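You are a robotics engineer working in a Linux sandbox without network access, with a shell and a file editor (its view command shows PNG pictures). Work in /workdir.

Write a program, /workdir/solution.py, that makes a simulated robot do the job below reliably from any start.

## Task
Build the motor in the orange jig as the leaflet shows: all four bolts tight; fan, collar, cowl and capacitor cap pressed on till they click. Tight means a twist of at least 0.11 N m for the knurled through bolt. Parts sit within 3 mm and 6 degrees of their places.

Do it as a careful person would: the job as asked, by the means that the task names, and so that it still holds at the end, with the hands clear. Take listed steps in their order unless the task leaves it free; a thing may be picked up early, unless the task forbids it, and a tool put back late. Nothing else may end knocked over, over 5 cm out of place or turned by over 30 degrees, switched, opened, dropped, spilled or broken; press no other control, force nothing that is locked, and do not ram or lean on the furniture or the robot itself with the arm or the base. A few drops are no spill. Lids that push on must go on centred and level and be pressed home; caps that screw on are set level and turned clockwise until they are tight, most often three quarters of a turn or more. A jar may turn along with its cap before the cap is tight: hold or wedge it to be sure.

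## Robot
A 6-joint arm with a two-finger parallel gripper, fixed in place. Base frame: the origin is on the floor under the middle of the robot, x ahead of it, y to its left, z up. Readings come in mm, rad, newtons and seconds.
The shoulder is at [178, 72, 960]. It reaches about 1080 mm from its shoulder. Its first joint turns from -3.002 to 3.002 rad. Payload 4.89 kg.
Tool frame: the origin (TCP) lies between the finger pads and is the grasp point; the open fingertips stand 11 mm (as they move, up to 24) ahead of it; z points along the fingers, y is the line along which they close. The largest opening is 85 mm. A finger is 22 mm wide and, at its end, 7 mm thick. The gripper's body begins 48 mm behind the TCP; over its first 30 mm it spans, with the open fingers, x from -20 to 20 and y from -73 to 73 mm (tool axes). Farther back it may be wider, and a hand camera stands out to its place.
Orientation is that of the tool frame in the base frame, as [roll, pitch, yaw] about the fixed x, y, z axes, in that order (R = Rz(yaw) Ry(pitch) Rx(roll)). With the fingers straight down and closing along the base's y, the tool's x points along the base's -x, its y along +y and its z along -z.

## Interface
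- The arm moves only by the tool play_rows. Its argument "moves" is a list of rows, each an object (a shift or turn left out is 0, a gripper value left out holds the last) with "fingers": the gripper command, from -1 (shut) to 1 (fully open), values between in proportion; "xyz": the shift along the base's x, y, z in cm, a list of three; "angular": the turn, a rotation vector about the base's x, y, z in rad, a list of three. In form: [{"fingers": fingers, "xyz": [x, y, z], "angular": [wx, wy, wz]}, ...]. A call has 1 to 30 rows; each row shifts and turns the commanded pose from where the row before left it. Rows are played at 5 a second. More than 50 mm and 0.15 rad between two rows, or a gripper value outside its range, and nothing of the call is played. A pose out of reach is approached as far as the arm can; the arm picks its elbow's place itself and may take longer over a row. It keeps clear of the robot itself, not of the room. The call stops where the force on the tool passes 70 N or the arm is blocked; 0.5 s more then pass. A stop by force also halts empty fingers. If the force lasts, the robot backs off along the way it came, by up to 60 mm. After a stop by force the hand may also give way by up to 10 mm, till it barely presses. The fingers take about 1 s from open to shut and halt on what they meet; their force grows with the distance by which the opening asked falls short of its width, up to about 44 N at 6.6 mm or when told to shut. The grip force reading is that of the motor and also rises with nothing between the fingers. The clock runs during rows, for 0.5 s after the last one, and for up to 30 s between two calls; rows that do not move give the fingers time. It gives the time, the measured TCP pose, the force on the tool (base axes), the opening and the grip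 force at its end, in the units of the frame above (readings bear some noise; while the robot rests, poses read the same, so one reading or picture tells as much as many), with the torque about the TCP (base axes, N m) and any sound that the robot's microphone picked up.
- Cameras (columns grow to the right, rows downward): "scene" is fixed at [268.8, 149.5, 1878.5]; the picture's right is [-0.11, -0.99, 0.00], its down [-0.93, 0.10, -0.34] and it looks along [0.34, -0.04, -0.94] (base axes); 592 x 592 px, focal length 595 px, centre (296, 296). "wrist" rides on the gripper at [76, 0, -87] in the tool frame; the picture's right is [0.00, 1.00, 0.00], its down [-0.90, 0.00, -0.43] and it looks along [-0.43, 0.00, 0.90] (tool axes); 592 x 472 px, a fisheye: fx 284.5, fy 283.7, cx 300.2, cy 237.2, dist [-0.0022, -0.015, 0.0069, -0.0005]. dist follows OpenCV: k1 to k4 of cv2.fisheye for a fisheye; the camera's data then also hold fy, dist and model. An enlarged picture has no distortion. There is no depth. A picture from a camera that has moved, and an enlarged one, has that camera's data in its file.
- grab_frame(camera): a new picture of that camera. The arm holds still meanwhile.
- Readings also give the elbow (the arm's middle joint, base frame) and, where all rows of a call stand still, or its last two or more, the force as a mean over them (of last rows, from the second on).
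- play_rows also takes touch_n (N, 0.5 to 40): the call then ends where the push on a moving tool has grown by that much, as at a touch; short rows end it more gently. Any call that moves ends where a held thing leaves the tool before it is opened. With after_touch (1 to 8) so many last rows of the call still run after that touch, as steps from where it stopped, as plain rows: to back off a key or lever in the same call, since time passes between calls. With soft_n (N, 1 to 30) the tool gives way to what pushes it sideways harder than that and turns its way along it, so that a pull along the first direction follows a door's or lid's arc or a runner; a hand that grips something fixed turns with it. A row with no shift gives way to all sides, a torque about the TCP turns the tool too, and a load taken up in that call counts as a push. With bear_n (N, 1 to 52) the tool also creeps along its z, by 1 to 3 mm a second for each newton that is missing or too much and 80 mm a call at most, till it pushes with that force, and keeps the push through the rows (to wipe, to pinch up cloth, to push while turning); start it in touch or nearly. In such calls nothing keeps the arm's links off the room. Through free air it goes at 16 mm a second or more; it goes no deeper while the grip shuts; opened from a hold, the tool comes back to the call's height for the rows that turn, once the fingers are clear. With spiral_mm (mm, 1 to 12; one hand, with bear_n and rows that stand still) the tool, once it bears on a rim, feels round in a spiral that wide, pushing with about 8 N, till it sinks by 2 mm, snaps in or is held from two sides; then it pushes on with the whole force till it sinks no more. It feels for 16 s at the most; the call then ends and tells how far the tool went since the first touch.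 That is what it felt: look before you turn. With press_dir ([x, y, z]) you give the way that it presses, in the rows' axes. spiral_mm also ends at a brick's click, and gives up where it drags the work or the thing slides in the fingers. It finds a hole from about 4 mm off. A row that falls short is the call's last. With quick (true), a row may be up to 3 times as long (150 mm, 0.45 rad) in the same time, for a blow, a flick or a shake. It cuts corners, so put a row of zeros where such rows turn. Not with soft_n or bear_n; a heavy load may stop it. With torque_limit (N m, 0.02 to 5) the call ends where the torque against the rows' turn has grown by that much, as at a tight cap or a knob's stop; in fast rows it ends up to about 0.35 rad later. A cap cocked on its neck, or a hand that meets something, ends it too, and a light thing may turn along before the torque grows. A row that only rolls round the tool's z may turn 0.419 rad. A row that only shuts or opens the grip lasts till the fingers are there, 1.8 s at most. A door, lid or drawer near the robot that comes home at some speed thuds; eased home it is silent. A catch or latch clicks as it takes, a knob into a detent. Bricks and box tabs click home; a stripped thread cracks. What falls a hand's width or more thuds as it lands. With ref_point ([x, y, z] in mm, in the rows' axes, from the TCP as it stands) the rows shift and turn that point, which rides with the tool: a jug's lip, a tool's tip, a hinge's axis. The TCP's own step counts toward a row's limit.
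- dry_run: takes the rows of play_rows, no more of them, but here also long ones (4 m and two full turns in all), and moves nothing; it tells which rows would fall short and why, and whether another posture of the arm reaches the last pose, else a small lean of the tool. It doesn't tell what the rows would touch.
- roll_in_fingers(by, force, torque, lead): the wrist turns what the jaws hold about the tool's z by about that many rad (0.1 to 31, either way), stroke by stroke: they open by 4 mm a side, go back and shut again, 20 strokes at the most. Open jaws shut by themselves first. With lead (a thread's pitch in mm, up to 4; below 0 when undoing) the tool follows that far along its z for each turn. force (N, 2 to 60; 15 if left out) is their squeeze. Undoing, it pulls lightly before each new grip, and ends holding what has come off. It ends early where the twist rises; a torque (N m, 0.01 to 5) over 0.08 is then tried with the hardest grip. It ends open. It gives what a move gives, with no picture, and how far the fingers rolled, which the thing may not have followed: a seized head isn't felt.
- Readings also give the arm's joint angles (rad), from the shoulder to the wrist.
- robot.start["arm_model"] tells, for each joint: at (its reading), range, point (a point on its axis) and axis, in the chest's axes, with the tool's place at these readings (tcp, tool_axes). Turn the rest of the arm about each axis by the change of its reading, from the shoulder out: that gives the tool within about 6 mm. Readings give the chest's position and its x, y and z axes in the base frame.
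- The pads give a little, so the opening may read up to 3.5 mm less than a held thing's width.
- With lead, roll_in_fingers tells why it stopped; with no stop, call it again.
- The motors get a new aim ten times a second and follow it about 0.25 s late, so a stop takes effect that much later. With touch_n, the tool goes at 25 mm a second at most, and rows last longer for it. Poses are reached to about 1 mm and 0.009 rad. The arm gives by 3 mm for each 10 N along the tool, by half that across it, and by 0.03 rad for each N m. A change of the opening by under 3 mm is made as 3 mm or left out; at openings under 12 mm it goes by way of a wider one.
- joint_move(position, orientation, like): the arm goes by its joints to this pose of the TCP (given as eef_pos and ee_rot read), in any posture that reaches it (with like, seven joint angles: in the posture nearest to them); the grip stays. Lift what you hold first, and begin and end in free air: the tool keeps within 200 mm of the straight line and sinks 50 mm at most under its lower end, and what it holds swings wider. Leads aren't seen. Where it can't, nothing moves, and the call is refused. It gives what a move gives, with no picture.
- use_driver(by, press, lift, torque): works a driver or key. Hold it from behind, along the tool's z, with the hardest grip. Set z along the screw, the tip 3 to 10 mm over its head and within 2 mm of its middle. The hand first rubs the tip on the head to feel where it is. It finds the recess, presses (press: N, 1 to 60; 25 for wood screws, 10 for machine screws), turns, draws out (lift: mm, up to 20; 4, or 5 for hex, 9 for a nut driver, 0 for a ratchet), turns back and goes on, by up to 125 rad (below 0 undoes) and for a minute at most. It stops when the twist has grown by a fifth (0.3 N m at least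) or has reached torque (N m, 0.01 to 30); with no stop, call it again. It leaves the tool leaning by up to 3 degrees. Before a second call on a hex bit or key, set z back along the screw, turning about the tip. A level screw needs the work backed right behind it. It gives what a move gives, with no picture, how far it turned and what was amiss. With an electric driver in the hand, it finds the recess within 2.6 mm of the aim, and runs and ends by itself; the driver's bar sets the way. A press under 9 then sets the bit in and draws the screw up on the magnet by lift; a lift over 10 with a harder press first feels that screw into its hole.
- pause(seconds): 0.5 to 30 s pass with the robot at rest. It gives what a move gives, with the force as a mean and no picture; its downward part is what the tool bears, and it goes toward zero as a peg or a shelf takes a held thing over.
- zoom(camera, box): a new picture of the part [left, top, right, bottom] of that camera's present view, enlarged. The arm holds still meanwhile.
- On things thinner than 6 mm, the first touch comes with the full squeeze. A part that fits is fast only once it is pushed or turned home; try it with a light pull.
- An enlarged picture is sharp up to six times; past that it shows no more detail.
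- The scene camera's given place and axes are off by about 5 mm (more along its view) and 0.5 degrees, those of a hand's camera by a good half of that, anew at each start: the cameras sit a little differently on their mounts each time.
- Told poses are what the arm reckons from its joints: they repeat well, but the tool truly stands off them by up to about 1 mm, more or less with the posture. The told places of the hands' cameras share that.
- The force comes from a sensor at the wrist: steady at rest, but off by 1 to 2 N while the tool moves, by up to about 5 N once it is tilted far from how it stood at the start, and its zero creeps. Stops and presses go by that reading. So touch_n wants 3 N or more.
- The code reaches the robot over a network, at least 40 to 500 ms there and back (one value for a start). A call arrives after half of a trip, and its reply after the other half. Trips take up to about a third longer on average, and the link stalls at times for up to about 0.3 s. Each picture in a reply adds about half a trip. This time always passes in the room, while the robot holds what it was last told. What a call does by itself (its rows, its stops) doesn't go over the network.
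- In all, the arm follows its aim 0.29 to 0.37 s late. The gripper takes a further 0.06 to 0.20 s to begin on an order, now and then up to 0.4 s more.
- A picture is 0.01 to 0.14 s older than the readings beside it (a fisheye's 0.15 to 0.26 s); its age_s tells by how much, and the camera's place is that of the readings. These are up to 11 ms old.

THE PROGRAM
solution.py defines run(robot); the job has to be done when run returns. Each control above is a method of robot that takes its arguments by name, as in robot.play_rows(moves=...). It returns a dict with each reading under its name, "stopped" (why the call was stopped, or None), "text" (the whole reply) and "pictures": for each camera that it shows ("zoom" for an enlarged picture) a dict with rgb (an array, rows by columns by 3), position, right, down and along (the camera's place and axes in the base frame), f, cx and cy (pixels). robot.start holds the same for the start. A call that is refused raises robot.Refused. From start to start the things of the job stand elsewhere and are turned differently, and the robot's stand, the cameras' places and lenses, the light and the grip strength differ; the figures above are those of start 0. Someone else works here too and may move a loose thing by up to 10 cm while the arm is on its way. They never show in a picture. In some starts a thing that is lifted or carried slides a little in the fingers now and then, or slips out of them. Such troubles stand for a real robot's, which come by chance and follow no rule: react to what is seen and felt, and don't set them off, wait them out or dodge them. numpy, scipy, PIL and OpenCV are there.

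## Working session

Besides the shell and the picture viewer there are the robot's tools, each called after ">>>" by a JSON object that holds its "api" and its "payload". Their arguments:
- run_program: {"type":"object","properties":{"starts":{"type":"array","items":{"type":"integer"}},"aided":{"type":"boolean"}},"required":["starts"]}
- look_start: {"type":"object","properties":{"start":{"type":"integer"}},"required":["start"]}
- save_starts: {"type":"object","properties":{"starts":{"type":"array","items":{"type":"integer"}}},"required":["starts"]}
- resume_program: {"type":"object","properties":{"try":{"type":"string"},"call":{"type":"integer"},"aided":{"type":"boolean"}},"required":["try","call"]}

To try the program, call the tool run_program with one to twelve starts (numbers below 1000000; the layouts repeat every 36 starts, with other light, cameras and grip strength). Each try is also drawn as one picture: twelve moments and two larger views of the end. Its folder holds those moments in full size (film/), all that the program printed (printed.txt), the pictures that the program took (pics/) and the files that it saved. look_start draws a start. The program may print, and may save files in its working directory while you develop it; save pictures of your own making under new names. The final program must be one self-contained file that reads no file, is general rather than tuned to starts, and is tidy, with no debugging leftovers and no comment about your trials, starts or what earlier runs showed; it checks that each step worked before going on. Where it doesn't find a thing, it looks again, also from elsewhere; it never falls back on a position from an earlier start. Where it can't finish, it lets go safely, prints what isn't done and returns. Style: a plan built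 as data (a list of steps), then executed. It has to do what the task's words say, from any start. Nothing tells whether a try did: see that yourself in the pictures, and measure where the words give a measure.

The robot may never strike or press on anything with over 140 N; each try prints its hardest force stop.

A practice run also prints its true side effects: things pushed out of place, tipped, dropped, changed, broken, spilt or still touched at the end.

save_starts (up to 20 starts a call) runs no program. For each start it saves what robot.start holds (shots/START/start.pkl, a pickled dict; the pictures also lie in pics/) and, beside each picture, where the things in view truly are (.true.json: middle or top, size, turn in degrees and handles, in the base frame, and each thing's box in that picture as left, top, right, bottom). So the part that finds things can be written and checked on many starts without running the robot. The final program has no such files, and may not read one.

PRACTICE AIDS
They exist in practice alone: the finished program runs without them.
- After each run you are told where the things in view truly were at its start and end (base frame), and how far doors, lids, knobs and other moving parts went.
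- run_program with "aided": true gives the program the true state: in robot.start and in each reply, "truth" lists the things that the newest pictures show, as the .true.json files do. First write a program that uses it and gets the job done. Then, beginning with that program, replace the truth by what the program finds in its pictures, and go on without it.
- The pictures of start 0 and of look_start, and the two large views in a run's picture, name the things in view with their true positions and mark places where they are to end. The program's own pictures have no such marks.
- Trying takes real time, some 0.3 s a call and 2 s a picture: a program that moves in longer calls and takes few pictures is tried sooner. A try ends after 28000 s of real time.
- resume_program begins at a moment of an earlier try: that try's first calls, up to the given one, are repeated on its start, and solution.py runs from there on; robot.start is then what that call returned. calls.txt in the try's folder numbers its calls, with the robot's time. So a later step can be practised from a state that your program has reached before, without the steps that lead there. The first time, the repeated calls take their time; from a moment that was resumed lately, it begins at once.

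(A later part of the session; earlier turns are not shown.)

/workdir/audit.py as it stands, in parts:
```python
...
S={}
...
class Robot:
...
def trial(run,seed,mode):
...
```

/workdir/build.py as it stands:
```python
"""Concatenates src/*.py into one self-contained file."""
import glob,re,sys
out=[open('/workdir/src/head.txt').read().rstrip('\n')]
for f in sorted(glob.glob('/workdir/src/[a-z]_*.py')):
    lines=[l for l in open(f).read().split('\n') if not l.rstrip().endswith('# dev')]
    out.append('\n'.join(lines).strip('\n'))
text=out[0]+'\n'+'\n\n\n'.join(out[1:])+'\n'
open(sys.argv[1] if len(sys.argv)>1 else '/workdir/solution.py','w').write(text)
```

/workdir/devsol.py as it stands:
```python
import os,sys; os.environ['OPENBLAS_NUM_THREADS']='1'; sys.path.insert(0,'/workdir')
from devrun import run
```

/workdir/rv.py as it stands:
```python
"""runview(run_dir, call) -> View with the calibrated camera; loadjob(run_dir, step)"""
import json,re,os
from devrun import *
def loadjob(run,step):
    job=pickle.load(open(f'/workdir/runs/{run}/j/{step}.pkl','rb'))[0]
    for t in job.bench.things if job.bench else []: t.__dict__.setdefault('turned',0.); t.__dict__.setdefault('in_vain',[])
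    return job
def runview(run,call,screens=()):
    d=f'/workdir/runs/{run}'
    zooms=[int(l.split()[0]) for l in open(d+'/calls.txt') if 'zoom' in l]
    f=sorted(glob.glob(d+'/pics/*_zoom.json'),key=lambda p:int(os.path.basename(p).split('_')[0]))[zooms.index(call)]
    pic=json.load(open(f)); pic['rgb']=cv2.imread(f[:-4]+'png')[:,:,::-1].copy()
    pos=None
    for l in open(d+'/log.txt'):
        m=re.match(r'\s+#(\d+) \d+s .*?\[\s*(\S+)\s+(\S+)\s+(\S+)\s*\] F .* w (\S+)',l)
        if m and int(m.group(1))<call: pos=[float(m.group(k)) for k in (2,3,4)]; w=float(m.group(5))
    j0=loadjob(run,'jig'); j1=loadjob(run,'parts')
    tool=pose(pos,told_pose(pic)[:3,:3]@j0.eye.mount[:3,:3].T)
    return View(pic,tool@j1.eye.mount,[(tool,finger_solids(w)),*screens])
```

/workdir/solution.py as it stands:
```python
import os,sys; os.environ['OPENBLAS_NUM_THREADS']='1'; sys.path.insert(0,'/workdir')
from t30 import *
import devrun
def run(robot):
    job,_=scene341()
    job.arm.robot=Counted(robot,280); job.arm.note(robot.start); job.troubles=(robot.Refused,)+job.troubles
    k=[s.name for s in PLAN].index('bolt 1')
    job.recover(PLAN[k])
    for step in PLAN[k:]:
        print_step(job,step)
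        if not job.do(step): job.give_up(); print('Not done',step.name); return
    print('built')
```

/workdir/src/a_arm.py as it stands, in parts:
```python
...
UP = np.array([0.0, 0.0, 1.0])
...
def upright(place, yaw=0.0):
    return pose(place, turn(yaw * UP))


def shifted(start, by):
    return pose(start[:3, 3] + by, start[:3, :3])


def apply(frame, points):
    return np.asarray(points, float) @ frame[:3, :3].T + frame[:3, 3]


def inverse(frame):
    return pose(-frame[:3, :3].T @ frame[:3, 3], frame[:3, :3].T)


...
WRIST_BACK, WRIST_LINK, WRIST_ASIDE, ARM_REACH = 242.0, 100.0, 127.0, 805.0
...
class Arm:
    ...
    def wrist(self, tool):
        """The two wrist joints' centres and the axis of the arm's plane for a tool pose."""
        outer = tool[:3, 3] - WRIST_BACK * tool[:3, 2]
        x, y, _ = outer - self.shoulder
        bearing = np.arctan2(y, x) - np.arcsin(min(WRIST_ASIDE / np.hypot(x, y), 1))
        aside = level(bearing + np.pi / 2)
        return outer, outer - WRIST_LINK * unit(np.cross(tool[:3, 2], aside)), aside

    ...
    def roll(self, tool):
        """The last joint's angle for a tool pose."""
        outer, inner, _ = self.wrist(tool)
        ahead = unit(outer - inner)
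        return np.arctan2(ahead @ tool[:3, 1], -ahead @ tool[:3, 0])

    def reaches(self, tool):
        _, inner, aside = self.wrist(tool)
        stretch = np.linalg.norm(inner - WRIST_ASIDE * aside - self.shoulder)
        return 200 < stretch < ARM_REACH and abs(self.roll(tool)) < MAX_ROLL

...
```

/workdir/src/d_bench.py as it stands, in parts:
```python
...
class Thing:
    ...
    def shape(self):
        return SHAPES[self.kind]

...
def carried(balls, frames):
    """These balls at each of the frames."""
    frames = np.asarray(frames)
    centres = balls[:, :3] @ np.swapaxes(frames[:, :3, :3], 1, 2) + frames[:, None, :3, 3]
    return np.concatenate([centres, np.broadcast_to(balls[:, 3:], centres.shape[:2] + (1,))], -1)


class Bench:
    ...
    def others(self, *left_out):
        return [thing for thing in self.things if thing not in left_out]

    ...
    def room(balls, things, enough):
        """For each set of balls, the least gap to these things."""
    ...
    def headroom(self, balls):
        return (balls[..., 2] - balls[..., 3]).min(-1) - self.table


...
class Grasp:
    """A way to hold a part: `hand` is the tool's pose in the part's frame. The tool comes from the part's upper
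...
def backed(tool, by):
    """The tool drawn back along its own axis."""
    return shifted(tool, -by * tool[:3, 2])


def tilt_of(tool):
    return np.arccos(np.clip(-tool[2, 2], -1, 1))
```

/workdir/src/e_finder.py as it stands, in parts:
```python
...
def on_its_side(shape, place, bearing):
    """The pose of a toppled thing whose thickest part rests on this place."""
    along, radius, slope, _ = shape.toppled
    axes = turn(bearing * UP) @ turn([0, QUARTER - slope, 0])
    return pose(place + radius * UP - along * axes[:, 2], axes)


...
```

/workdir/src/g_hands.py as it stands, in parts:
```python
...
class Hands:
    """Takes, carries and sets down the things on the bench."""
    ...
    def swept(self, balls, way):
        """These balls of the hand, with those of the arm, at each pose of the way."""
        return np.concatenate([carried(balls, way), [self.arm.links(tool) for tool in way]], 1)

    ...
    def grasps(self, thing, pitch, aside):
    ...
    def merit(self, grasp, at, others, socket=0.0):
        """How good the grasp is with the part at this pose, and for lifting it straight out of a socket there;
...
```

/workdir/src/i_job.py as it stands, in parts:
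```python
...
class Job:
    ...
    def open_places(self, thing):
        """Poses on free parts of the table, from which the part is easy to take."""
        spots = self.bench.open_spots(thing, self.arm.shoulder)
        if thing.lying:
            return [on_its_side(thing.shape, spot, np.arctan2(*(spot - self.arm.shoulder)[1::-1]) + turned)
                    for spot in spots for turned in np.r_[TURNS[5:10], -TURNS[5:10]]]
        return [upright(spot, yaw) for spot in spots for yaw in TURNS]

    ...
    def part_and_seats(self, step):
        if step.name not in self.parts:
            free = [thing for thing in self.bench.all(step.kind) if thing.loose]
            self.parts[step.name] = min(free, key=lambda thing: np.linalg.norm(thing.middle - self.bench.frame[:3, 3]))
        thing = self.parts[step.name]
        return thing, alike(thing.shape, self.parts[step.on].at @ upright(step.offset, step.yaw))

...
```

```bash
cd /workdir && cp old/built_046.py solution.py && grep -v "^      #" runs/050_start341/log.txt | cut -c1-170 | sed -n '1,32p'; echo ...; grep -v "^      #" runs/050_start341/log.txt | cut -c1-170 | sed -n '/== collar/,$p' | head -14; sed -n '/def roll/,/def way/p' src/a_arm.py; grep -n -E "^(WRIST|FOREARM|UPPER|LINK|REACH)" src/a_arm.py; grep -n '"leaflet"' -A4 src/b_shapes.py
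```

```text
   #283 locate bolt: moved [ 2.89 -4.03 -0.04] [ 0.  0. -0.] share 0.19 at [649.4 554.9  40.8] ERR [-56.6  15.   81.7] tilt 85
   #286 scan bolt: moved [-0.14 -0.39 -0.  ] [ 0.  0. -0.] share 0.70 at [725.8 497.6   2.4] ERR [-1.2 -0.9 -0.3] tilt 85
   #287 scan bolt: moved [-0.23 -0.55  0.  ] [ 0.   0.  -0.1] share 0.71 at [725.7 497.5   2.4] ERR [-1.2 -1.  -0.3] tilt 85
   #288 scan bolt: moved [0. 0. 0.] [0. 0. 0.] share -0.15 at [487.2 358.9   2.4] ERR [-250.5 -147.2   -0.3] tilt 85
   #294 size bolt: moved [ 0.31  0.73 -0.02] [0. 0. 0.] share 0.35 at [726.  498.2   2.4] ERR [-0.9 -0.3 -0.3] tilt 85
   #294 size bolt: moved [ 0.31  0.73 -0.02] [0. 0. 0.] share 0.35 at [726.  498.2   2.4] ERR [-0.9 -0.3 -0.3] tilt 85
   #294 size bolt: moved [ 0.31  0.73 -0.02] [0. 0. 0.] share 0.35 at [726.  498.2   2.4] ERR [-0.9 -0.3 -0.3] tilt 85
== bolt 1 at call 294, clock 539.6, real 398, cpu 53
   aside bolt -1.95 4.6
   #296 locate bolt: moved [0.56 0.6  0.  ] [0.  0.  0.5] share 0.67 at [726.6 498.8   2.4] ERR [-0.7  0.1 -0.3] tilt 85
   #298 locate bolt: moved [ 0.36 -0.65  0.  ] [0.  0.  0.2] share 0.55 at [726.9 498.2   2.4] ERR [-0.4 -0.6 -0.3] tilt 85
   #303 hold-loose bolt: moved [0.55 0.48 4.1 ] [-9.2 -7.4 -0.1] share 0.52 at [727.4 499.   19.5] 
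   #303 hold-loose bolt: moved [ 0.81 -0.17  0.12] [-6.8 -6.2 -0.2] share 0.51 at [727.6 498.3  15.5] 
   #303 hold-loose bolt: moved [0.69 0.19 1.18] [-8.3 -7.  -0.1] share 0.47 at [727.5 498.7  16.6] 
   #303 hold-loose bolt: moved [0.76 0.23 1.05] [-8.7 -5.8  0. ] share 0.43 at [727.6 498.7  16.4] 
   #303 hold bolt: moved [0.7  0.78 0.16] [ 0.1 -0.2  0.5] share 0.49 at [727.5 499.3  15.5] ERR [ 0.9 -0.6 -0.2] tilt 85
   #305 hold-loose bolt: moved [ 0.16  0.11 -6.86] [ 0.4 -1.9 -0.3] share 0.49 at [470.9 625.    9.6] 
   #305 hold-loose bolt: moved [ 0.47  0.25 -3.21] [ 3.2 -2.8 -0.4] share 0.56 at [471.2 625.1  13.3] 
   #305 hold-loose bolt: moved [0.48 0.44 0.42] [ 1.2 -9.   0. ] share 0.51 at [471.2 625.3  16.9] 
   #305 hold-loose bolt: moved [ 0.65 -0.09  0.6 ] [ 4.9 -9.3 -0.7] share 0.47 at [471.4 624.8  17.1] 
   #305 hold bolt: moved [-0.1   0.41 -0.08] [0.1 0.1 0.2] share 0.69 at [470.6 625.2  16.4] ERR [ 0.1  0.1 -1.2] tilt 85
   lowered -1.13 [-0.05  0.19] [-1.4 -1.4  2.3]
   #310 locate bolt: moved [-1.18 -0.11 -0.  ] [-0.  0. -0.] share 0.61 at [469.3 625.3   2.4] ERR [-1.3  0.2  0.7] tilt 86
   grasp bolt -1.2 0.0 14.8
   #312 locate bolt: moved [-0.61 -0.59 -0.  ] [-0.   0.  -0.1] share 0.65 at [468.7 624.7   2.4] ERR [-1.9 -0.3  0.7] tilt 86
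   #314 locate bolt: moved [ 0.04 -0.32 -0.  ] [-0.   0.  -0.3] share 0.62 at [468.7 624.4   2.4] ERR [-1.9 -0.4  0.7] tilt 86
   #318 hold-loose bolt: moved [ 0.31 -0.28 -0.5 ] [-1.1 -0.1 -0.4] share 0.76 at [469.6 624.5  15.6] 
   #318 hold-loose bolt: moved [ 0.35 -0.47 -0.46] [-2.2 -0.4 -0.5] share 0.67 at [469.6 624.3  15.7] 
   #318 hold-loose bolt: moved [ 0.26 -0.21 -0.5 ] [ 0.1  0.2 -0.5] share 0.76 at [469.5 624.6  15.6] 
   #318 hold-loose bolt: moved [ 0.38 -0.28  5.78] [ 0.  -3.7 -0.5] share 0.44 at [469.7 624.5  21.9] 
   #318 hold bolt: moved [ 0.06 -0.31 -0.15] [ 0.1  0.1 -0.5] share 0.70 at [469.3 624.5  16. ] ERR [-1.4 -0.1  0.3] tilt 86
   #320 hold bolt: moved [0.06 0.24 0.02] [ 0.1 -0.   0. ] share 0.85 at [646.8 558.7 133.1] ERR [ 0.7 -0.5  1. ] tilt 0
...
== collar at call 422, clock 1234.2, real 2081, cpu 79
   grasp collar 0.5 0 17
   #424 locate collar: moved [-0.69  0.56 -0.51] [-0.  0.  0.] share 0.85 at [946.3 500.6  -0.5] ERR [-0.7  0.6  0.4] tilt 0
   #426 locate collar: moved [-2.53 -0.16  0.  ] [0. 0. 0.] share 0.00 at [943.8 500.4  -0.5] ERR [-88.2  -4.6   0.4] tilt 0
!! collar: the collar is not where it was
   #430 scan collar: moved [-0.09 -0.12 -0.07] [-0.  0.  0.] share 0.83 at [1030.9  504.9   -0.1] ERR [-1.1 -0.1  0.8] tilt 0
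!! collar: there is no room to take the collar
   #434 scan collar: moved [-0.09 -0.23 -0.08] [-0.  0.  0.] share 0.87 at [1030.5  505.5   -0.1] ERR [-1.5  0.5  0.8] tilt 0
!! collar: there is no room to take the collar
   #438 scan collar: moved [-0.29 -0.32 -0.11] [-0.  0.  0.] share 0.88 at [1030.3  505.2   -0.1] ERR [-1.7  0.2  0.8] tilt 0
!! collar: there is no room to take the collar
   #442 scan collar: moved [-0.29 -0.19 -0.09] [-0.  0.  0.] share 0.85 at [1030.5  505.7   -0.1] ERR [-1.5  0.7  0.8] tilt 0
!! collar: there is no room to take the collar
   #446 scan collar: moved [-0.26 -0.29 -0.09] [-0.  0.  0.] share 0.87 at [1030.9  504.8   -0.1] ERR [-1.1 -0.2  0.8] tilt 0
    def roll(self, tool):
        """The last joint's angle for a tool pose."""
        outer, inner, _ = self.wrist(tool)
        ahead = unit(outer - inner)
        return np.arctan2(ahead @ tool[:3, 1], -ahead @ tool[:3, 0])

    def reaches(self, tool):
        _, inner, aside = self.wrist(tool)
        stretch = np.linalg.norm(inner - WRIST_ASIDE * aside - self.shoulder)
        return 200 < stretch < ARM_REACH and abs(self.roll(tool)) < MAX_ROLL

    def way(self, goal, count, start=None):
87:WRIST_BACK, WRIST_LINK, WRIST_ASIDE, ARM_REACH = 242.0, 100.0, 127.0, 805.0
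88:UPPER_ARM, FOREARM, LINK_RADIUS = 425.0, 392.0, 70.0
133:    "leaflet": Shape(
134-        [line((0, -200, 0), (0, 200, 0), 30), line((163, -200, 260), (163, 200, 260), 30)]
135-        + [line((8, y, 13), (155, y, 247), 20) for y in (-210, 210)],
136-        [block(0, 26 * (k + 1), 163 - 16.3 * k, 210, (163, 0)) for k in range(10)], [], period=2 * np.pi),
137-    "front shield": Shape(
```

View /workdir/runs/050_start341/film.png

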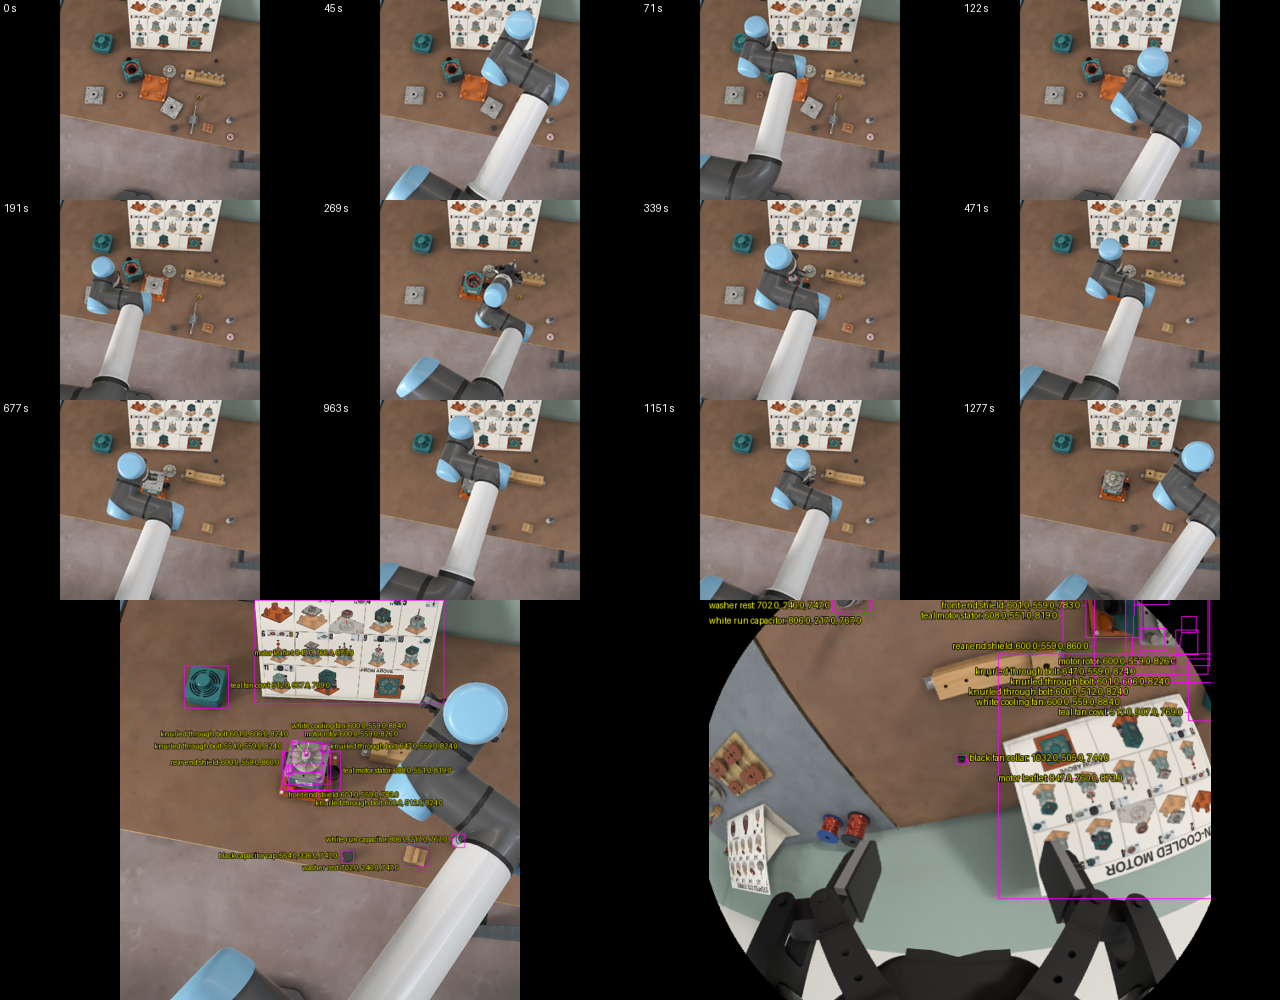

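```bash
cd /workdir && cat audit.py | head -70; cat > t33.py <<'E'
from rv import *
job=loadjob('050_start341','collar'); b,h,arm=job.bench,job.hands,job.arm
c=b.one('collar'); c.at=upright([1030.5,505.3,b.table],0); print(np.linalg.norm((c.middle-arm.shoulder)[:2]),arm.shoulder)
def stretch(tool):
    _,inner,aside=arm.wrist(tool); return np.linalg.norm(inner-WRIST_ASIDE*aside-arm.shoulder)
for pitch in (0.5,-0.5,0.75,-0.75,0.9,-0.9,1.0,-1.0,1.15,-1.15):
    best=None
    for g in h.grasps(c,pitch,0):
        tool=c.at@g.hand; s=max(stretch(shifted(tool,15*UP)),stretch(backed(tool,45)))
        balls=h.swept(g.balls,[backed(tool,k) for k in APPROACH])
        r=(round(s),round(arm.roll(tool),2),round(b.room(balls,b.others(c),6).min(),1),round(b.headroom(balls).min(),1),round(h.merit(g,c.at,b.others(c)),1))
        if best is None or r<best: best=r
    print(pitch,'stretch,roll,gap,headroom,merit',best)
E
python3 t33.py; grep -n MAX_ROLL src/a_arm.py | head -2
```

```text
"""kinematic audit: runs PLAN on recorded surveys with a fake robot; reports collisions with the model and troubles"""
import os; os.environ['OPENBLAS_NUM_THREADS']='1'
from rv import *
import collections
Hands.note=lambda self,*a: S['notes'].append(a[0]) if a[0] in('aside','drawn out') else None
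Hands.seen=lambda *a: None
Hands.travel,Hands.rise=__import__('devrun')._travel,__import__('devrun')._rise
i_job.print=lambda *a: S['out'].append(a[0])
S={}
class Refused(Exception): pass
def caller():
    f=sys._getframe(2); names=[]
    while f and len(names)<3:
        n=f.f_code.co_name
        if n not in('play','follow','move','shift','feel','fplay','<genexpr>'): names.append(n)
        f=f.f_back
    return '<'.join(names)
def fplay(arm,rows,**o):
    job=S['job']; h=job.hands; b=job.bench; who=caller(); worst=(9,None,None); stop=None
    if 'bear_n' in o: arm.clicks+=1; return None
    for r in rows:
        if 'fingers' in r:
            w=(r['fingers']+1)*42.5
            arm.opening=max(w,S.get('width',0)) if who.startswith('set_opening<take') else w
        d,s=np.array(r.get('xyz',[0,0,0]))*10,np.array(r.get('angular',[0,0,0]))
        assert np.linalg.norm(d)<=50 and np.linalg.norm(s)<=0.15,(who,d,s)
        n=int(max(np.linalg.norm(d)/6,np.linalg.norm(s)*20))+1; poses=[]
        for k in range(n):
            arm.tool=pose(arm.tool[:3,3]+d/n,turn(s/n)@arm.tool[:3,:3])
            if 'touch_n' in o and who.startswith('lower') and h.above(S['seat'])<0: arm.tool=shifted(arm.tool,-h.above(S['seat'])*UP); stop='touch'
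            if 'touch_n' in o and who.startswith('press') and arm.place[2]<S['floor']: stop='touch'
            poses.append(arm.tool)
            if stop: break
        _,inner,aside=arm.wrist(arm.tool); far=np.linalg.norm(inner-WRIST_ASIDE*aside-arm.shoulder)
        if far>811: S['hits'].append((S['step'],who,'stretch',round(811-far)))
        hand=h.swept(hand_balls(arm.opening,tip_ahead(arm.opening)),poses)
        target=S.get('target') if re.match('straddle|set_opening|take|let_go|press|trim<straddle|rise<tighten|rise<press',who) else None
        for t in b.others(h.held,target):
            g=b.room(hand,[t],3).min()
            if g<worst[0]: worst=(g,t.kind,'hand')
        if b.headroom(hand).min()<worst[0] and not who.startswith('take'): worst=(b.headroom(hand).min(),'table','hand')
        if h.held and not who.startswith('lower') and not (who.startswith('rise<take')) and not who.startswith('draw_out') and not who.startswith('take') and not who.startswith('set_op'):
            hull=apply(h.in_hand,h.held.shape.hull()); part=carried(np.c_[hull,np.zeros(len(hull))],poses)
            for t in b.others(h.held):
                g=b.room(part,[t],3).min()
                if g<worst[0]: worst=(g,t.kind,'part')
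        if stop: break
    if worst[0]<0.2: S['hits'].append((S['step'],who,worst[2]+'/'+worst[1],round(float(worst[0]),1)))
    return stop
Arm.play=fplay; Arm.rest=lambda *a: None
def locate(self,thing,span,propped=False): thing.astray=False; return True
Hands.locate=locate; Hands.drift=lambda *a: np.eye(4)
def check_hold(self,doubtful=False): self.held.at=self.arm.tool@self.in_hand
Hands.check_hold=check_hold
def find_again(self,thing,seat=None): thing.astray=False
Scout.find_again=find_again
_st,_lo,_pr=Hands.straddle,Hands.lower,Hands.press
def straddle(self,thing,grasp): S['target']=thing; S['width']=grasp.width; _st(self,thing,grasp)
def lower(self,seat,*a): S['seat']=seat; _lo(self,seat,*a)
def press(self,thing,seat): S['target']=thing; S['floor']=seat[2,3]+thing.shape.height+24; _pr(self,thing,seat)
Hands.straddle,Hands.lower,Hands.press=straddle,lower,press
class Robot:
    Refused=Refused
    def roll_in_fingers(self,**k): return {'fingers rolled':26,'stopped':'torque asked'}
def disturb(job,thing,rng,topple):
    b=job.bench
    for _ in range(200):
        d=rng.uniform(20,130 if topple else 100)*level(rng.uniform(0,6.28)); p=np.r_[(thing.middle+d)[:2],b.table]
        at=on_its_side(thing.shape,p,rng.uniform(0,6.28)) if thing.lying or topple and thing.shape.toppled else upright(p,rng.uniform(0,6.28))
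        hull=apply(at,thing.shape.hull())
1094.3466589705474 [ 59.9  -0.2 959.9]
0.5 stretch,roll,gap,headroom,merit (877, np.float64(-0.16), np.float64(6.0), np.float64(2.0), -1.0)
-0.5 stretch,roll,gap,headroom,merit (877, np.float64(2.98), np.float64(6.0), np.float64(2.0), -1.0)
0.75 stretch,roll,gap,headroom,merit (838, np.float64(-0.14), np.float64(-2.3), np.float64(2.0), -1.0)
-0.75 stretch,roll,gap,headroom,merit (838, np.float64(3.0), np.float64(6.0), np.float64(2.0), -1.0)
0.9 stretch,roll,gap,headroom,merit (825, np.float64(-0.12), np.float64(-20.3), np.float64(2.0), -1.0)
-0.9 stretch,roll,gap,headroom,merit (825, np.float64(3.02), np.float64(-15.2), np.float64(2.0), -1.0)
1.0 stretch,roll,gap,headroom,merit (821, np.float64(-0.11), np.float64(-40.7), np.float64(-8.6), -1.0)
-1.0 stretch,roll,gap,headroom,merit (821, np.float64(3.03), np.float64(-40.7), np.float64(1.4), -1.0)
1.15 stretch,roll,gap,headroom,merit (822, np.float64(-0.08), np.float64(-75.1), np.float64(-40.2), -1.0)
-1.15 stretch,roll,gap,headroom,merit (822, np.float64(3.06), np.float64(-75.1), np.float64(-40.2), -1.0)
89:MAX_ROLL = 2.85
168:        return 200 < stretch < ARM_REACH and abs(self.roll(tool)) < MAX_ROLL
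```

```bash
cd /workdir && sed -n '70,$p' audit.py; nproc; free -m | head -2
```

```text
        hull=apply(at,thing.shape.hull())
        if b.spans(hull,30).all() and b.room(np.c_[hull,np.zeros(len(hull))],b.others(thing),9)>(0.5 if topple else 4) and all(b.room(np.c_[apply(t.at,t.shape.hull()),np.zeros(len(t.shape.hull()))],[Thing(thing.kind,at)],3)>0 for t in b.others(thing)):
            thing.at,thing.socket=at,0.; return
def trial(run,seed,mode):
    job=loadjob(run,'room_in_the_jig'); job.arm.robot=Robot(); job.arm.note=lambda r:r; job.troubles=(Trouble,); job.hands.as_taken=None
    S.clear(); S.update(job=job,hits=[],out=[],notes=[]); rng=np.random.default_rng(seed); ok=True
    for step in i_job.PLAN[2:]:
        S['step']=step.name
        if mode and step.kind and step.name!='rotor' and (mode=='drop' or step.kind not in('bolt','washer')):
            thing=job.bench.one('rotor') if step.action=='stand' else job.part_and_seats(step)[0]
            if not thing.socket or thing.kind=='bolt': disturb(job,thing,rng,mode=='drop')
        n=len(S['out']); i_job.TRIES=2
        if not job.do(step):
            ok=False; t=job.parts.get(step.name) or job.bench.one('rotor')
            pickle.dump((run,seed,mode,step.name),open('/tmp/lastfail.pkl','wb'))
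            print('  FAIL',run,seed,step.name,S['out'][-1][-45:],'at',apply(inverse(job.bench.frame),t.middle).round(),'lying',t.lying,'r',round(np.linalg.norm((t.middle-job.arm.shoulder)[:2])),flush=True)
            if job.hands.held: job.hands.held=None
            if step.action=='stand' or step.action=='clear': t.at=job.bench.one('rack').at@pose([0,0,RACK_FLOOR]); t.socket=48
            else: t.at,t.loose,t.astray=job.part_and_seats(step)[1][0],False,False; job.arm.clicks+=step.action=='press'
    hits=collections.OrderedDict()
    for st,who,what,g in S['hits']: hits[st,who,what]=min(g,hits.get((st,who,what),9))
    for k,g in hits.items():
        if k[2]=='reach' or re.search('release|let_go',k[1]) and k[2] in('hand/stator','hand/rear shield'): continue
        if not (k[0]=='rotor' and k[2]=='part/stator' and 'lower' in k[1] or k[0]=='sleeve' and k[2]=='hand/stator' and re.match('lower|set_op|let_go',k[1]) and g>-7.5
                or k[0]=='washer' and k[2]=='hand/bearing' and g>-2.6 or k[2]=='hand/rear shield' and 'release' in k[1] and g>-1.1 or 'press<press' in k[1] and g>-.6): print('  hit',run,seed,k,g,flush=True)
    return job
if __name__=='__main__':
    runs={}
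    for d in sorted(glob.glob('runs/0[34][0-9]_start*/j/room_in_the_jig.pkl')):
        r=d.split('/')[1]
        if int(r[:3])>=37 and r!='039_start127': runs[int(r.split('start')[1])%36]=r
    mode=sys.argv[1] if sys.argv[1]!='plain' else None
    print(sorted(runs))
    for seed in range(int(sys.argv[2]),int(sys.argv[3])):
        for k in sorted(runs):
            t=time.time(); trial(runs[k],seed*100+k,mode); print(k,seed,'%.0fs'%(time.time()-t),dict(collections.Counter(S['notes'])),flush=True)
2
               total        used        free      shared  buff/cache   available
Mem:            3984         404        3402          13         473        3580
```

```bash
cd /workdir && (timeout 540 python3 audit.py move 20 23 > /tmp/a_move.txt 2>&1 &) ; timeout 540 python3 audit.py drop 20 23 > /tmp/a_drop.txt 2>&1; for f in /tmp/a_move.txt /tmp/a_drop.txt; do head -1 $f; echo trials $(grep -c -E "^[0-9]+ [0-9]+ " $f) fails $(grep -c FAIL $f) hits $(grep -c "  hit" $f); grep FAIL $f | cut -c1-170; done
```

```text
[0, 1, 2, 3, 4, 5, 6, 7, 8, 9, 10, 11, 12, 13, 14, 15, 16, 17, 18, 19]
trials 24 fails 1 hits 0
  FAIL 044_start268 2016 rotor upright in the rack  the rack: there is no room to take the rotor at [ 269. -342.   20.] lying True r 1097
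[0, 1, 2, 3, 4, 5, 6, 7, 8, 9, 10, 11, 12, 13, 14, 15, 16, 17, 18, 19]
trials 7 fails 3 hits 50
  FAIL 043_start217 2001 sleeve sleeve: there is no room to take the sleeve at [ 190. -401.    8.] lying True r 932
  FAIL 044_start254 2002 collar collar: there is no room to take the collar at [191. -30.   8.] lying True r 823
  FAIL 044_start257 2005 collar collar: there is no room to take the collar at [-150.  180.    8.] lying True r 626
```

```bash
cd /workdir && cmp solution.py old/built_046.py && echo "solution = 046"; pgrep -af audit.py; grep "  hit" /tmp/a_drop.txt | cut -c1-150 | sed 's/  hit //' | head -50
```

```text
solution = 046
044_start252 2000 ('sleeve', 'lower<lower<bring', 'hand/stator') -18.1
044_start252 2000 ('washer', 'set_opening<take<bring', 'hand/table') -2.5
044_start252 2000 ('bolt 1', 'lower<lower<bring', 'hand/rear shield') -1.4
044_start252 2000 ('bolt 2', 'lower<lower<bring', 'hand/rear shield') -3.6
044_start252 2000 ('bolt 3', 'lower<lower<bring', 'hand/rear shield') -1.4
044_start252 2000 ('bolt 4', 'lower<lower<bring', 'hand/rear shield') -4.0
044_start252 2000 ('collar', 'lower<lower<bring', 'hand/fan') -1.3
044_start252 2000 ('capacitor', 'lower<lower<bring', 'hand/stator') -0.0
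043_start217 2001 ('washer', 'set_opening<take<bring', 'hand/table') -2.5
043_start217 2001 ('bolt 1', 'lower<lower<bring', 'hand/rear shield') -3.6
043_start217 2001 ('bolt 2', 'lower<lower<bring', 'hand/rear shield') -3.2
043_start217 2001 ('bolt 3', 'lower<lower<bring', 'hand/rear shield') -3.2
043_start217 2001 ('bolt 4', 'lower<lower<bring', 'hand/rear shield') -3.8
043_start217 2001 ('collar', 'lower<lower<bring', 'hand/fan') -1.3
044_start254 2002 ('sleeve', 'lower<lower<bring', 'hand/stator') -18.1
044_start254 2002 ('washer', 'set_opening<take<bring', 'hand/table') -2.5
044_start254 2002 ('bolt 1', 'lower<lower<bring', 'hand/rear shield') -3.6
044_start254 2002 ('bolt 2', 'lower<lower<bring', 'hand/rear shield') -3.6
044_start254 2002 ('bolt 3', 'lower<lower<bring', 'hand/rear shield') -10.0
044_start254 2002 ('bolt 4', 'lower<lower<bring', 'hand/rear shield') -1.0
044_start255 2003 ('sleeve', 'lower<lower<bring', 'hand/stator') -15.4
044_start255 2003 ('washer', 'set_opening<take<bring', 'hand/table') -2.5
044_start255 2003 ('bolt 1', 'lower<lower<bring', 'hand/rear shield') -3.6
044_start255 2003 ('bolt 2', 'lower<lower<bring', 'hand/rear shield') -3.6
044_start255 2003 ('bolt 3', 'lower<lower<bring', 'hand/rear shield') -1.7
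044_start255 2003 ('bolt 4', 'lower<lower<bring', 'hand/rear shield') -2.7
044_start255 2003 ('collar', 'lower<lower<bring', 'hand/fan') -0.3
044_start256 2004 ('sleeve', 'lower<lower<bring', 'hand/stator') -18.1
044_start256 2004 ('washer', 'set_opening<take<bring', 'hand/table') -2.5
044_start256 2004 ('bolt 1', 'lower<lower<bring', 'hand/rear shield') -2.8
044_start256 2004 ('bolt 2', 'lower<lower<bring', 'hand/rear shield') -3.6
044_start256 2004 ('bolt 3', 'lower<lower<bring', 'hand/rear shield') -1.0
044_start256 2004 ('bolt 4', 'lower<lower<bring', 'hand/rear shield') -2.7
044_start256 2004 ('collar', 'lower<lower<bring', 'hand/fan') -0.3
044_start257 2005 ('front bearing', 'set_opening<take<bring', 'hand/rotor') -3.5
044_start257 2005 ('front bearing', 'draw_out<take<bring', 'hand/rotor') -1.0
044_start257 2005 ('front bearing', 'travel<lower<lower', 'part/rotor') -0.3
044_start257 2005 ('sleeve', 'lower<lower<bring', 'hand/stator') -15.4
044_start257 2005 ('washer', 'set_opening<take<bring', 'hand/table') -2.5
044_start257 2005 ('bolt 1', 'lower<lower<bring', 'hand/rear shield') -10.0
044_start257 2005 ('bolt 2', 'lower<lower<bring', 'hand/rear shield') -3.2
044_start257 2005 ('bolt 3', 'lower<lower<bring', 'hand/rear shield') -3.7
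044_start257 2005 ('bolt 4', 'lower<lower<bring', 'hand/rear shield') -3.8
044_start258 2006 ('sleeve', 'lower<lower<bring', 'hand/stator') -15.4
044_start258 2006 ('washer', 'set_opening<take<bring', 'hand/table') -2.5
044_start258 2006 ('bolt 1', 'lower<lower<bring', 'hand/rear shield') -2.8
044_start258 2006 ('bolt 2', 'lower<lower<bring', 'hand/rear shield') -4.0
044_start258 2006 ('bolt 3', 'lower<lower<bring', 'hand/rear shield') -4.0
044_start258 2006 ('bolt 4', 'lower<lower<bring', 'hand/rear shield') -2.7
044_start258 2006 ('collar', 'lower<lower<bring', 'hand/fan') -1.2
```

```bash
cd /workdir && cat > t34.py <<'E'
from audit import *
import audit
class Stop(BaseException): pass
def case(run,seed,name):
    _do=Job.do; got={}
    def do(job,step):
        if step.name==name: got['job']=job; got['step']=step; raise Stop
        return _do(job,step)
    Job.do=do
    try: trial(run,seed,'drop')
    except Stop: pass
    Job.do=_do; job=got['job']; b=job.bench; t=job.part_and_seats(got['step'])[0]
    hull=np.pad(apply(t.at,t.shape.hull()),((0,0),(0,1)))
    print(run,name,'axis',(inverse(b.frame)@t.at)[:3,2].round(2),[(o.kind,o.loose,round(float(b.room(hull,[o],60)),1),apply(inverse(b.frame),o.middle).round().tolist()) for o in b.others(t) if b.room(hull,[o],60)<60])
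    job.arm.robot=job.troubles=None; job.arm.__dict__.pop('note',None); pickle.dump((job,got['step']),open(f'/tmp/case_{seed}.pkl','wb'))
for a in eval(sys.argv[1]): case(*a)
E
(timeout 500 python3 t34.py "[('043_start217',2001,'sleeve'),('044_start254',2002,'collar')]" | grep -v "  hit" &) ; timeout 500 python3 t34.py "[('044_start257',2005,'collar')]" | grep -v "  hit"; sleep 20
```

```text
044_start257 collar axis [ 0.86  0.51 -0.  ] []
```

```bash
cd /workdir && sleep 60; ls /tmp/case_*; cat > t35.py <<'E'
from audit import *
job,step=pickle.load(open(f'/tmp/case_{sys.argv[1]}.pkl','rb')); b,h,arm=job.bench,job.hands,job.arm
t,seats=job.part_and_seats(step); O=b.others(t)
hull=np.pad(apply(t.at,t.shape.hull()),((0,0),(0,1)))
print(t.kind,apply(inverse(b.frame),t.middle).round(),(inverse(b.frame)@t.at)[:3,2].round(2),[(o.kind,round(float(b.room(hull,[o],120))),apply(inverse(b.frame),o.middle).round().tolist()) for o in O if b.room(hull,[o],120)<120])
places=job.open_places(t); print('places',[apply(inverse(b.frame),p[:3,3]).round().tolist() for p in places[::10]])
for style in SIDE_STYLES+ENDWISE_STYLES:
    G=[(h.merit(g,t.at,O),g) for g in h.grasps(t,*style)]; ok=[g for m,g in sorted(G,key=lambda i:-i[0]) if m>0]
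    print(style,len(ok),'seat',[round(max(h.merit(g,shifted(s,step.release*UP),O) for s in seats),1) for g in ok[:4]],'aside',[round(max(h.merit(g,shifted(s,UP),O) for s in places),1) for g in ok[:4]])
E
python3 t35.py 2005 | sed 's/np.float64//g'
```

```text
/tmp/case_2001.pkl
/tmp/case_2002.pkl
/tmp/case_2005.pkl
collar [146.  86.   8.] [ 0.86  0.51 -0.  ] [('jig', 80, [0.0, -0.0, 20.0]), ('bolt', 120, [33.0, 33.0, 84.0]), ('front shield', 112, [0.0, 0.0, 41.0]), ('stator', 113, [0.0, 0.0, 79.0]), ('leaflet', 61, [220.0, 25.0, 130.0])]
places [[0.0, 176.0, 9.0], [-119.0, 176.0, 9.0], [-30.0, 176.0, 9.0]]
(0.785, 0) 0 seat [] aside []
(0.6, 0) 0 seat [] aside []
(0.95, 0) 0 seat [] aside []
(1.2, 0) 0 seat [] aside []
(1.5, 0) 2 seat [-1.0, -1.0] aside [(14.1), (14.1)]
(-1.5, 0) 2 seat [-1.0, -1.0] aside [(14.4), (14.4)]
(-1.2, 0) 0 seat [] aside []
(-0.95, 0) 0 seat [] aside []
(-0.7, 0) 0 seat [] aside []
(1.95, 0) 0 seat [] aside []
(-1.95, 0) 0 seat [] aside []
(2.2, 0) 0 seat [] aside []
(-2.2, 0) 0 seat [] aside []
(1.5707963267948966, 0) 6 seat [-1.0, -1.0, -1.0, -1.0] aside [(15.0), (15.0), (15.0), (15.0)]
(1.5707963267948966, 6) 7 seat [-1.0, -1.0, -1.0, -1.0] aside [(13.8), (13.8), (13.8), (13.8)]
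(1.5707963267948966, -6) 7 seat [-1.0, -1.0, -1.0, -1.0] aside [(13.8), (13.8), (13.8), (13.8)]
```

```bash
cd /workdir && cat > t36.py <<'E'
from audit import *
job,step=pickle.load(open(f'/tmp/case_{sys.argv[1]}.pkl','rb')); b,h,arm=job.bench,job.hands,job.arm
arm.robot=Robot(); arm.note=lambda r:r; job.troubles=(Trouble,)
S.update(job=job,hits=[],out=[],notes=[],step=step.name)
t,seats=job.part_and_seats(step); O=b.others(t)
def where():
    hull=np.pad(apply(t.at,t.shape.hull()),((0,0),(0,1)))
    print(t.kind,apply(inverse(b.frame),t.middle).round(),(inverse(b.frame)@t.at)[:3,2].round(2),[(o.kind,round(float(b.room(hull,[o],120)))) for o in O if b.room(hull,[o],120)<120])
Hands.note=lambda s,*a:(print('   ',a),where())
where(); i_job.TRIES=int(sys.argv[2]); print(job.do(step),S['out']); where()
if t.loose:
  for style in SIDE_STYLES:
    G=[(h.merit(g,t.at,O),g) for g in h.grasps(t,*style)]; ok=[g for m,g in sorted(G,key=lambda i:-i[0]) if m>0]
    print(style,len(ok),'seat',[round(max(h.merit(g,shifted(s,step.release*UP),O) for s in seats),1) for g in ok[:4]])
E
for c in 2005 2002 2001; do python3 t36.py $c 4 | sed 's/np.float64//g' | cut -c1-200; done
```

```text
collar [146.  86.   8.] [ 0.86  0.51 -0.  ] [('jig', 80), ('bolt', 120), ('front shield', 112), ('stator', 113), ('leaflet', 61)]
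    ('aside', 'collar', 1.5, 17)
collar [146.  86.   8.] [ 0.86  0.51 -0.  ] [('jig', 80), ('bolt', 120), ('front shield', 112), ('stator', 113), ('leaflet', 61)]
    ('lowered', (0.0), array([-0.,  0.]), array([-0.8,  0.2,  0.4]))
collar [-120.  180.   22.] [ 0.6 -0.8  0. ] []
    ('aside', 'collar', 0.95, 17)
collar [-120.  180.    8.] [ 0.6 -0.8  0. ] []
    ('lowered', (0.0), array([-0.,  0.]), array([-0.8,  0.2,  0.4]))
collar [-150.  180.   22.] [ 0.61 -0.79  0.  ] []
    ('aside', 'collar', 0.95, 17)
collar [-150.  180.    8.] [ 0.61 -0.79  0.  ] []
    ('lowered', (0.0), array([ 0., -0.]), array([-0.8,  0.2,  0.4]))
collar [-30. 180.  22.] [ 0.56 -0.83  0.  ] [('jig', 109), ('stator', 118)]
    ('aside', 'collar', 0.95, 17)
collar [-30. 180.   8.] [ 0.56 -0.83  0.  ] [('jig', 108)]
    ('lowered', (0.0), array([-0.,  0.]), array([-0.8,  0.2,  0.4]))
collar [-150.  180.   22.] [ 0.61 -0.79  0.  ] []
False ['collar: there is no room to take the collar', 'collar: there is no room to take the collar', 'collar: there is no room to take the collar', 'collar: there is no room to take the collar']
collar [-150.  180.    8.] [ 0.61 -0.79  0.  ] []
(0.785, 0) 0 seat []
(0.6, 0) 0 seat []
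(0.95, 0) 2 seat [-1.0, -1.0]
(1.2, 0) 2 seat [-1.0, -1.0]
(1.5, 0) 2 seat [-1.0, -1.0]
(-1.5, 0) 2 seat [-1.0, -1.0]
(-1.2, 0) 2 seat [-1.0, -1.0]
(-0.95, 0) 0 seat []
(-0.7, 0) 0 seat []
(1.95, 0) 2 seat [-1.0, -1.0]
(-1.95, 0) 2 seat [-1.0, -1.0]
(2.2, 0) 2 seat [-1.0, -1.0]
(-2.2, 0) 2 seat [-1.0, -1.0]
collar [191. -30.   8.] [ 1.   -0.06 -0.  ] [('rack', 118), ('leaflet', 7)]
False ['collar: there is no room to take the collar', 'collar: there is no room to take the collar', 'collar: there is no room to take the collar', 'collar: there is no room to take the collar']
collar [191. -30.   8.] [ 1.   -0.06 -0.  ] [('rack', 118), ('leaflet', 7)]
(0.785, 0) 0 seat []
(0.6, 0) 0 seat []
(0.95, 0) 0 seat []
(1.2, 0) 0 seat []
(1.5, 0) 0 seat []
(-1.5, 0) 0 seat []
(-1.2, 0) 0 seat []
(-0.95, 0) 0 seat []
(-0.7, 0) 0 seat []
(1.95, 0) 0 seat []
(-1.95, 0) 0 seat []
(2.2, 0) 0 seat []
(-2.2, 0) 0 seat []
sleeve [ 190. -401.    8.] [ 0.91 -0.41 -0.  ] [('rack', 92)]
False ['sleeve: there is no room to take the sleeve', 'sleeve: there is no room to take the sleeve', 'sleeve: there is no room to take the sleeve', 'sleeve: there is no room to take the sleeve']
sleeve [ 190. -401.    8.] [ 0.91 -0.41 -0.  ] [('rack', 92)]
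(0.785, 0) 0 seat []
(0.6, 0) 0 seat []
(0.95, 0) 0 seat []
(1.2, 0) 0 seat []
(1.5, 0) 0 seat []
(-1.5, 0) 0 seat []
(-1.2, 0) 0 seat []
(-0.95, 0) 0 seat []
(-0.7, 0) 0 seat []
(1.95, 0) 0 seat []
(-1.95, 0) 0 seat []
(2.2, 0) 0 seat []
(-2.2, 0) 0 seat []
```

```bash
cd /workdir && cat > t37.py <<'E'
from audit import *
job,step=pickle.load(open(f'/tmp/case_2005.pkl','rb')); b,h,arm=job.bench,job.hands,job.arm
t,seats=job.part_and_seats(step); O=b.others(t)
spot=apply(b.frame,[-150,180,0]); out=np.arctan2(*(spot-arm.shoulder)[1::-1])
def why(g,at):
    tool=at@g.hand; balls=h.swept(g.balls,[backed(tool,k) for k in APPROACH])
    return dict(tilt=round(tilt_of(tool),2),reach=arm.reaches(tool),roll=round(arm.roll(tool),2),gap=round(b.room(balls,O,6).min(),1),shut=round(b.room(carried(g.pads,[tool]),O,1).min(),1),head=round(b.headroom(balls).min(),1))
for turned in (-1.83,-1.31,1.31,1.83):
    at=on_its_side(t.shape,spot,out+turned)
    for p in (0.785,0.95):
        g=min(h.grasps(t,p,0),key=lambda g:tilt_of(at@g.hand)+g.drawback*.01)
        print(turned,p,round(h.merit(g,at,O),1),why(g,at))
for p in (0.6,0.785,0.95):
  for grip in SIDE_GRIPS['collar']:
    g=Grasp(0,p,*grip); s=max(seats,key=lambda s:(h.merit(g,shifted(s,5*UP),O),why(g,shifted(s,5*UP))['gap'])); print('seat',p,grip,round(h.merit(g,shifted(s,5*UP),O),1),why(g,shifted(s,5*UP)))
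E
python3 t37.py | sed 's/np.float64//g;s/np.True_/T/'
```

```text
-1.83 0.785 11.9 {'tilt': (0.79), 'reach': T, 'roll': (1.23), 'gap': (6.0), 'shut': (1.0), 'head': (1.5)}
-1.83 0.95 12.3 {'tilt': (0.62), 'reach': T, 'roll': (1.34), 'gap': (6.0), 'shut': (1.0), 'head': (1.5)}
-1.31 0.785 -1.0 {'tilt': (0.79), 'reach': T, 'roll': (0.7), 'gap': (-9.7), 'shut': (1.0), 'head': (1.5)}
-1.31 0.95 12.7 {'tilt': (0.62), 'reach': T, 'roll': (0.81), 'gap': (6.0), 'shut': (1.0), 'head': (1.5)}
1.31 0.785 12.0 {'tilt': (0.79), 'reach': T, 'roll': (-1.12), 'gap': (6.0), 'shut': (1.0), 'head': (1.5)}
1.31 0.95 12.4 {'tilt': (0.62), 'reach': T, 'roll': (-1.23), 'gap': (6.0), 'shut': (1.0), 'head': (1.5)}
1.83 0.785 11.5 {'tilt': (0.79), 'reach': T, 'roll': (-1.82), 'gap': (6.0), 'shut': (1.0), 'head': (1.5)}
1.83 0.95 12.0 {'tilt': (0.62), 'reach': T, 'roll': (-1.86), 'gap': (6.0), 'shut': (1.0), 'head': (1.5)}
seat 0.6 (17, 4, 7, 0) 11.6 {'tilt': (0.6), 'reach': T, 'roll': (-0.1), 'gap': (4.5), 'shut': (0.6), 'head': (151.6)}
seat 0.6 (17, 5.5, 6, 1) 12.9 {'tilt': (0.6), 'reach': T, 'roll': (-0.1), 'gap': (5.8), 'shut': (1.0), 'head': (153.1)}
seat 0.785 (17, 4, 7, 0) -1.0 {'tilt': (0.79), 'reach': T, 'roll': (1.8), 'gap': (3.4), 'shut': (-0.5), 'head': (148.4)}
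seat 0.785 (17, 5.5, 6, 1) 11.0 {'tilt': (0.79), 'reach': T, 'roll': (-0.09), 'gap': (4.4), 'shut': (0.0), 'head': (149.9)}
seat 0.95 (17, 4, 7, 0) -1.0 {'tilt': (0.95), 'reach': T, 'roll': (1.9), 'gap': (3.8), 'shut': (-1.2), 'head': (144.4)}
seat 0.95 (17, 5.5, 6, 1) -1.0 {'tilt': (0.95), 'reach': T, 'roll': (1.91), 'gap': (4.7), 'shut': (-0.2), 'head': (145.9)}
```

```bash
cd /workdir && python3 - <<'E'
import json
B=lambda a,b,c,d,**k: dict(drop={"bolt 1":[a],"bolt 2":[b],"bolt 3":[c],"bolt 4":[d],**k},until="bolt 4")
json.dump({
"360":B(0.55,0.65,0.5,0.7),
"363":B(70,90,60,80),
"365":B(0.6,50,0.45,100,rotor=[0.5]),
"369":B(40,0.75,110,0.35),
"374":B(0.7,0.3,75,55,**{"rotor upright in the rack":[0.6]}),
"377":B(85,0.6,0.8,65),
"381":B(0.5,30,0.65,95),
"389":B(100,0.8,45,0.55,rotor=[0.7]),
"371":dict(skip=["bolt"],drop={"front bearing":[0.6],"sleeve":[0.6],"washer":[0.7],"fan":[0.6],"collar":[0.6],"capacitor":[0.7],"capacitor cap":[0.6]}),
"379":dict(skip=["bolt"],drop={"front shield":[0.6],"stator":[0.5],"rear bearing":[0.7],"rear shield":[0.55],"cowl":[0.6],"capacitor cap":[0.8]}),
"385":dict(skip=["bolt"],drop={"front bearing":[0.8],"sleeve":[0.75],"rear bearing":[0.55],"fan":[0.7],"collar":[0.75],"capacitor":[0.5]}),
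"392":dict(skip=["bolt"],drop={"front shield":[0.75],"sleeve":[0.45],"washer":[0.5],"rear shield":[0.7],"cowl":[0.7],"capacitor":[0.85]}),
},open('faults.json','w'))
E
cp devsol.py solution.py
```

```text
(no output)
```

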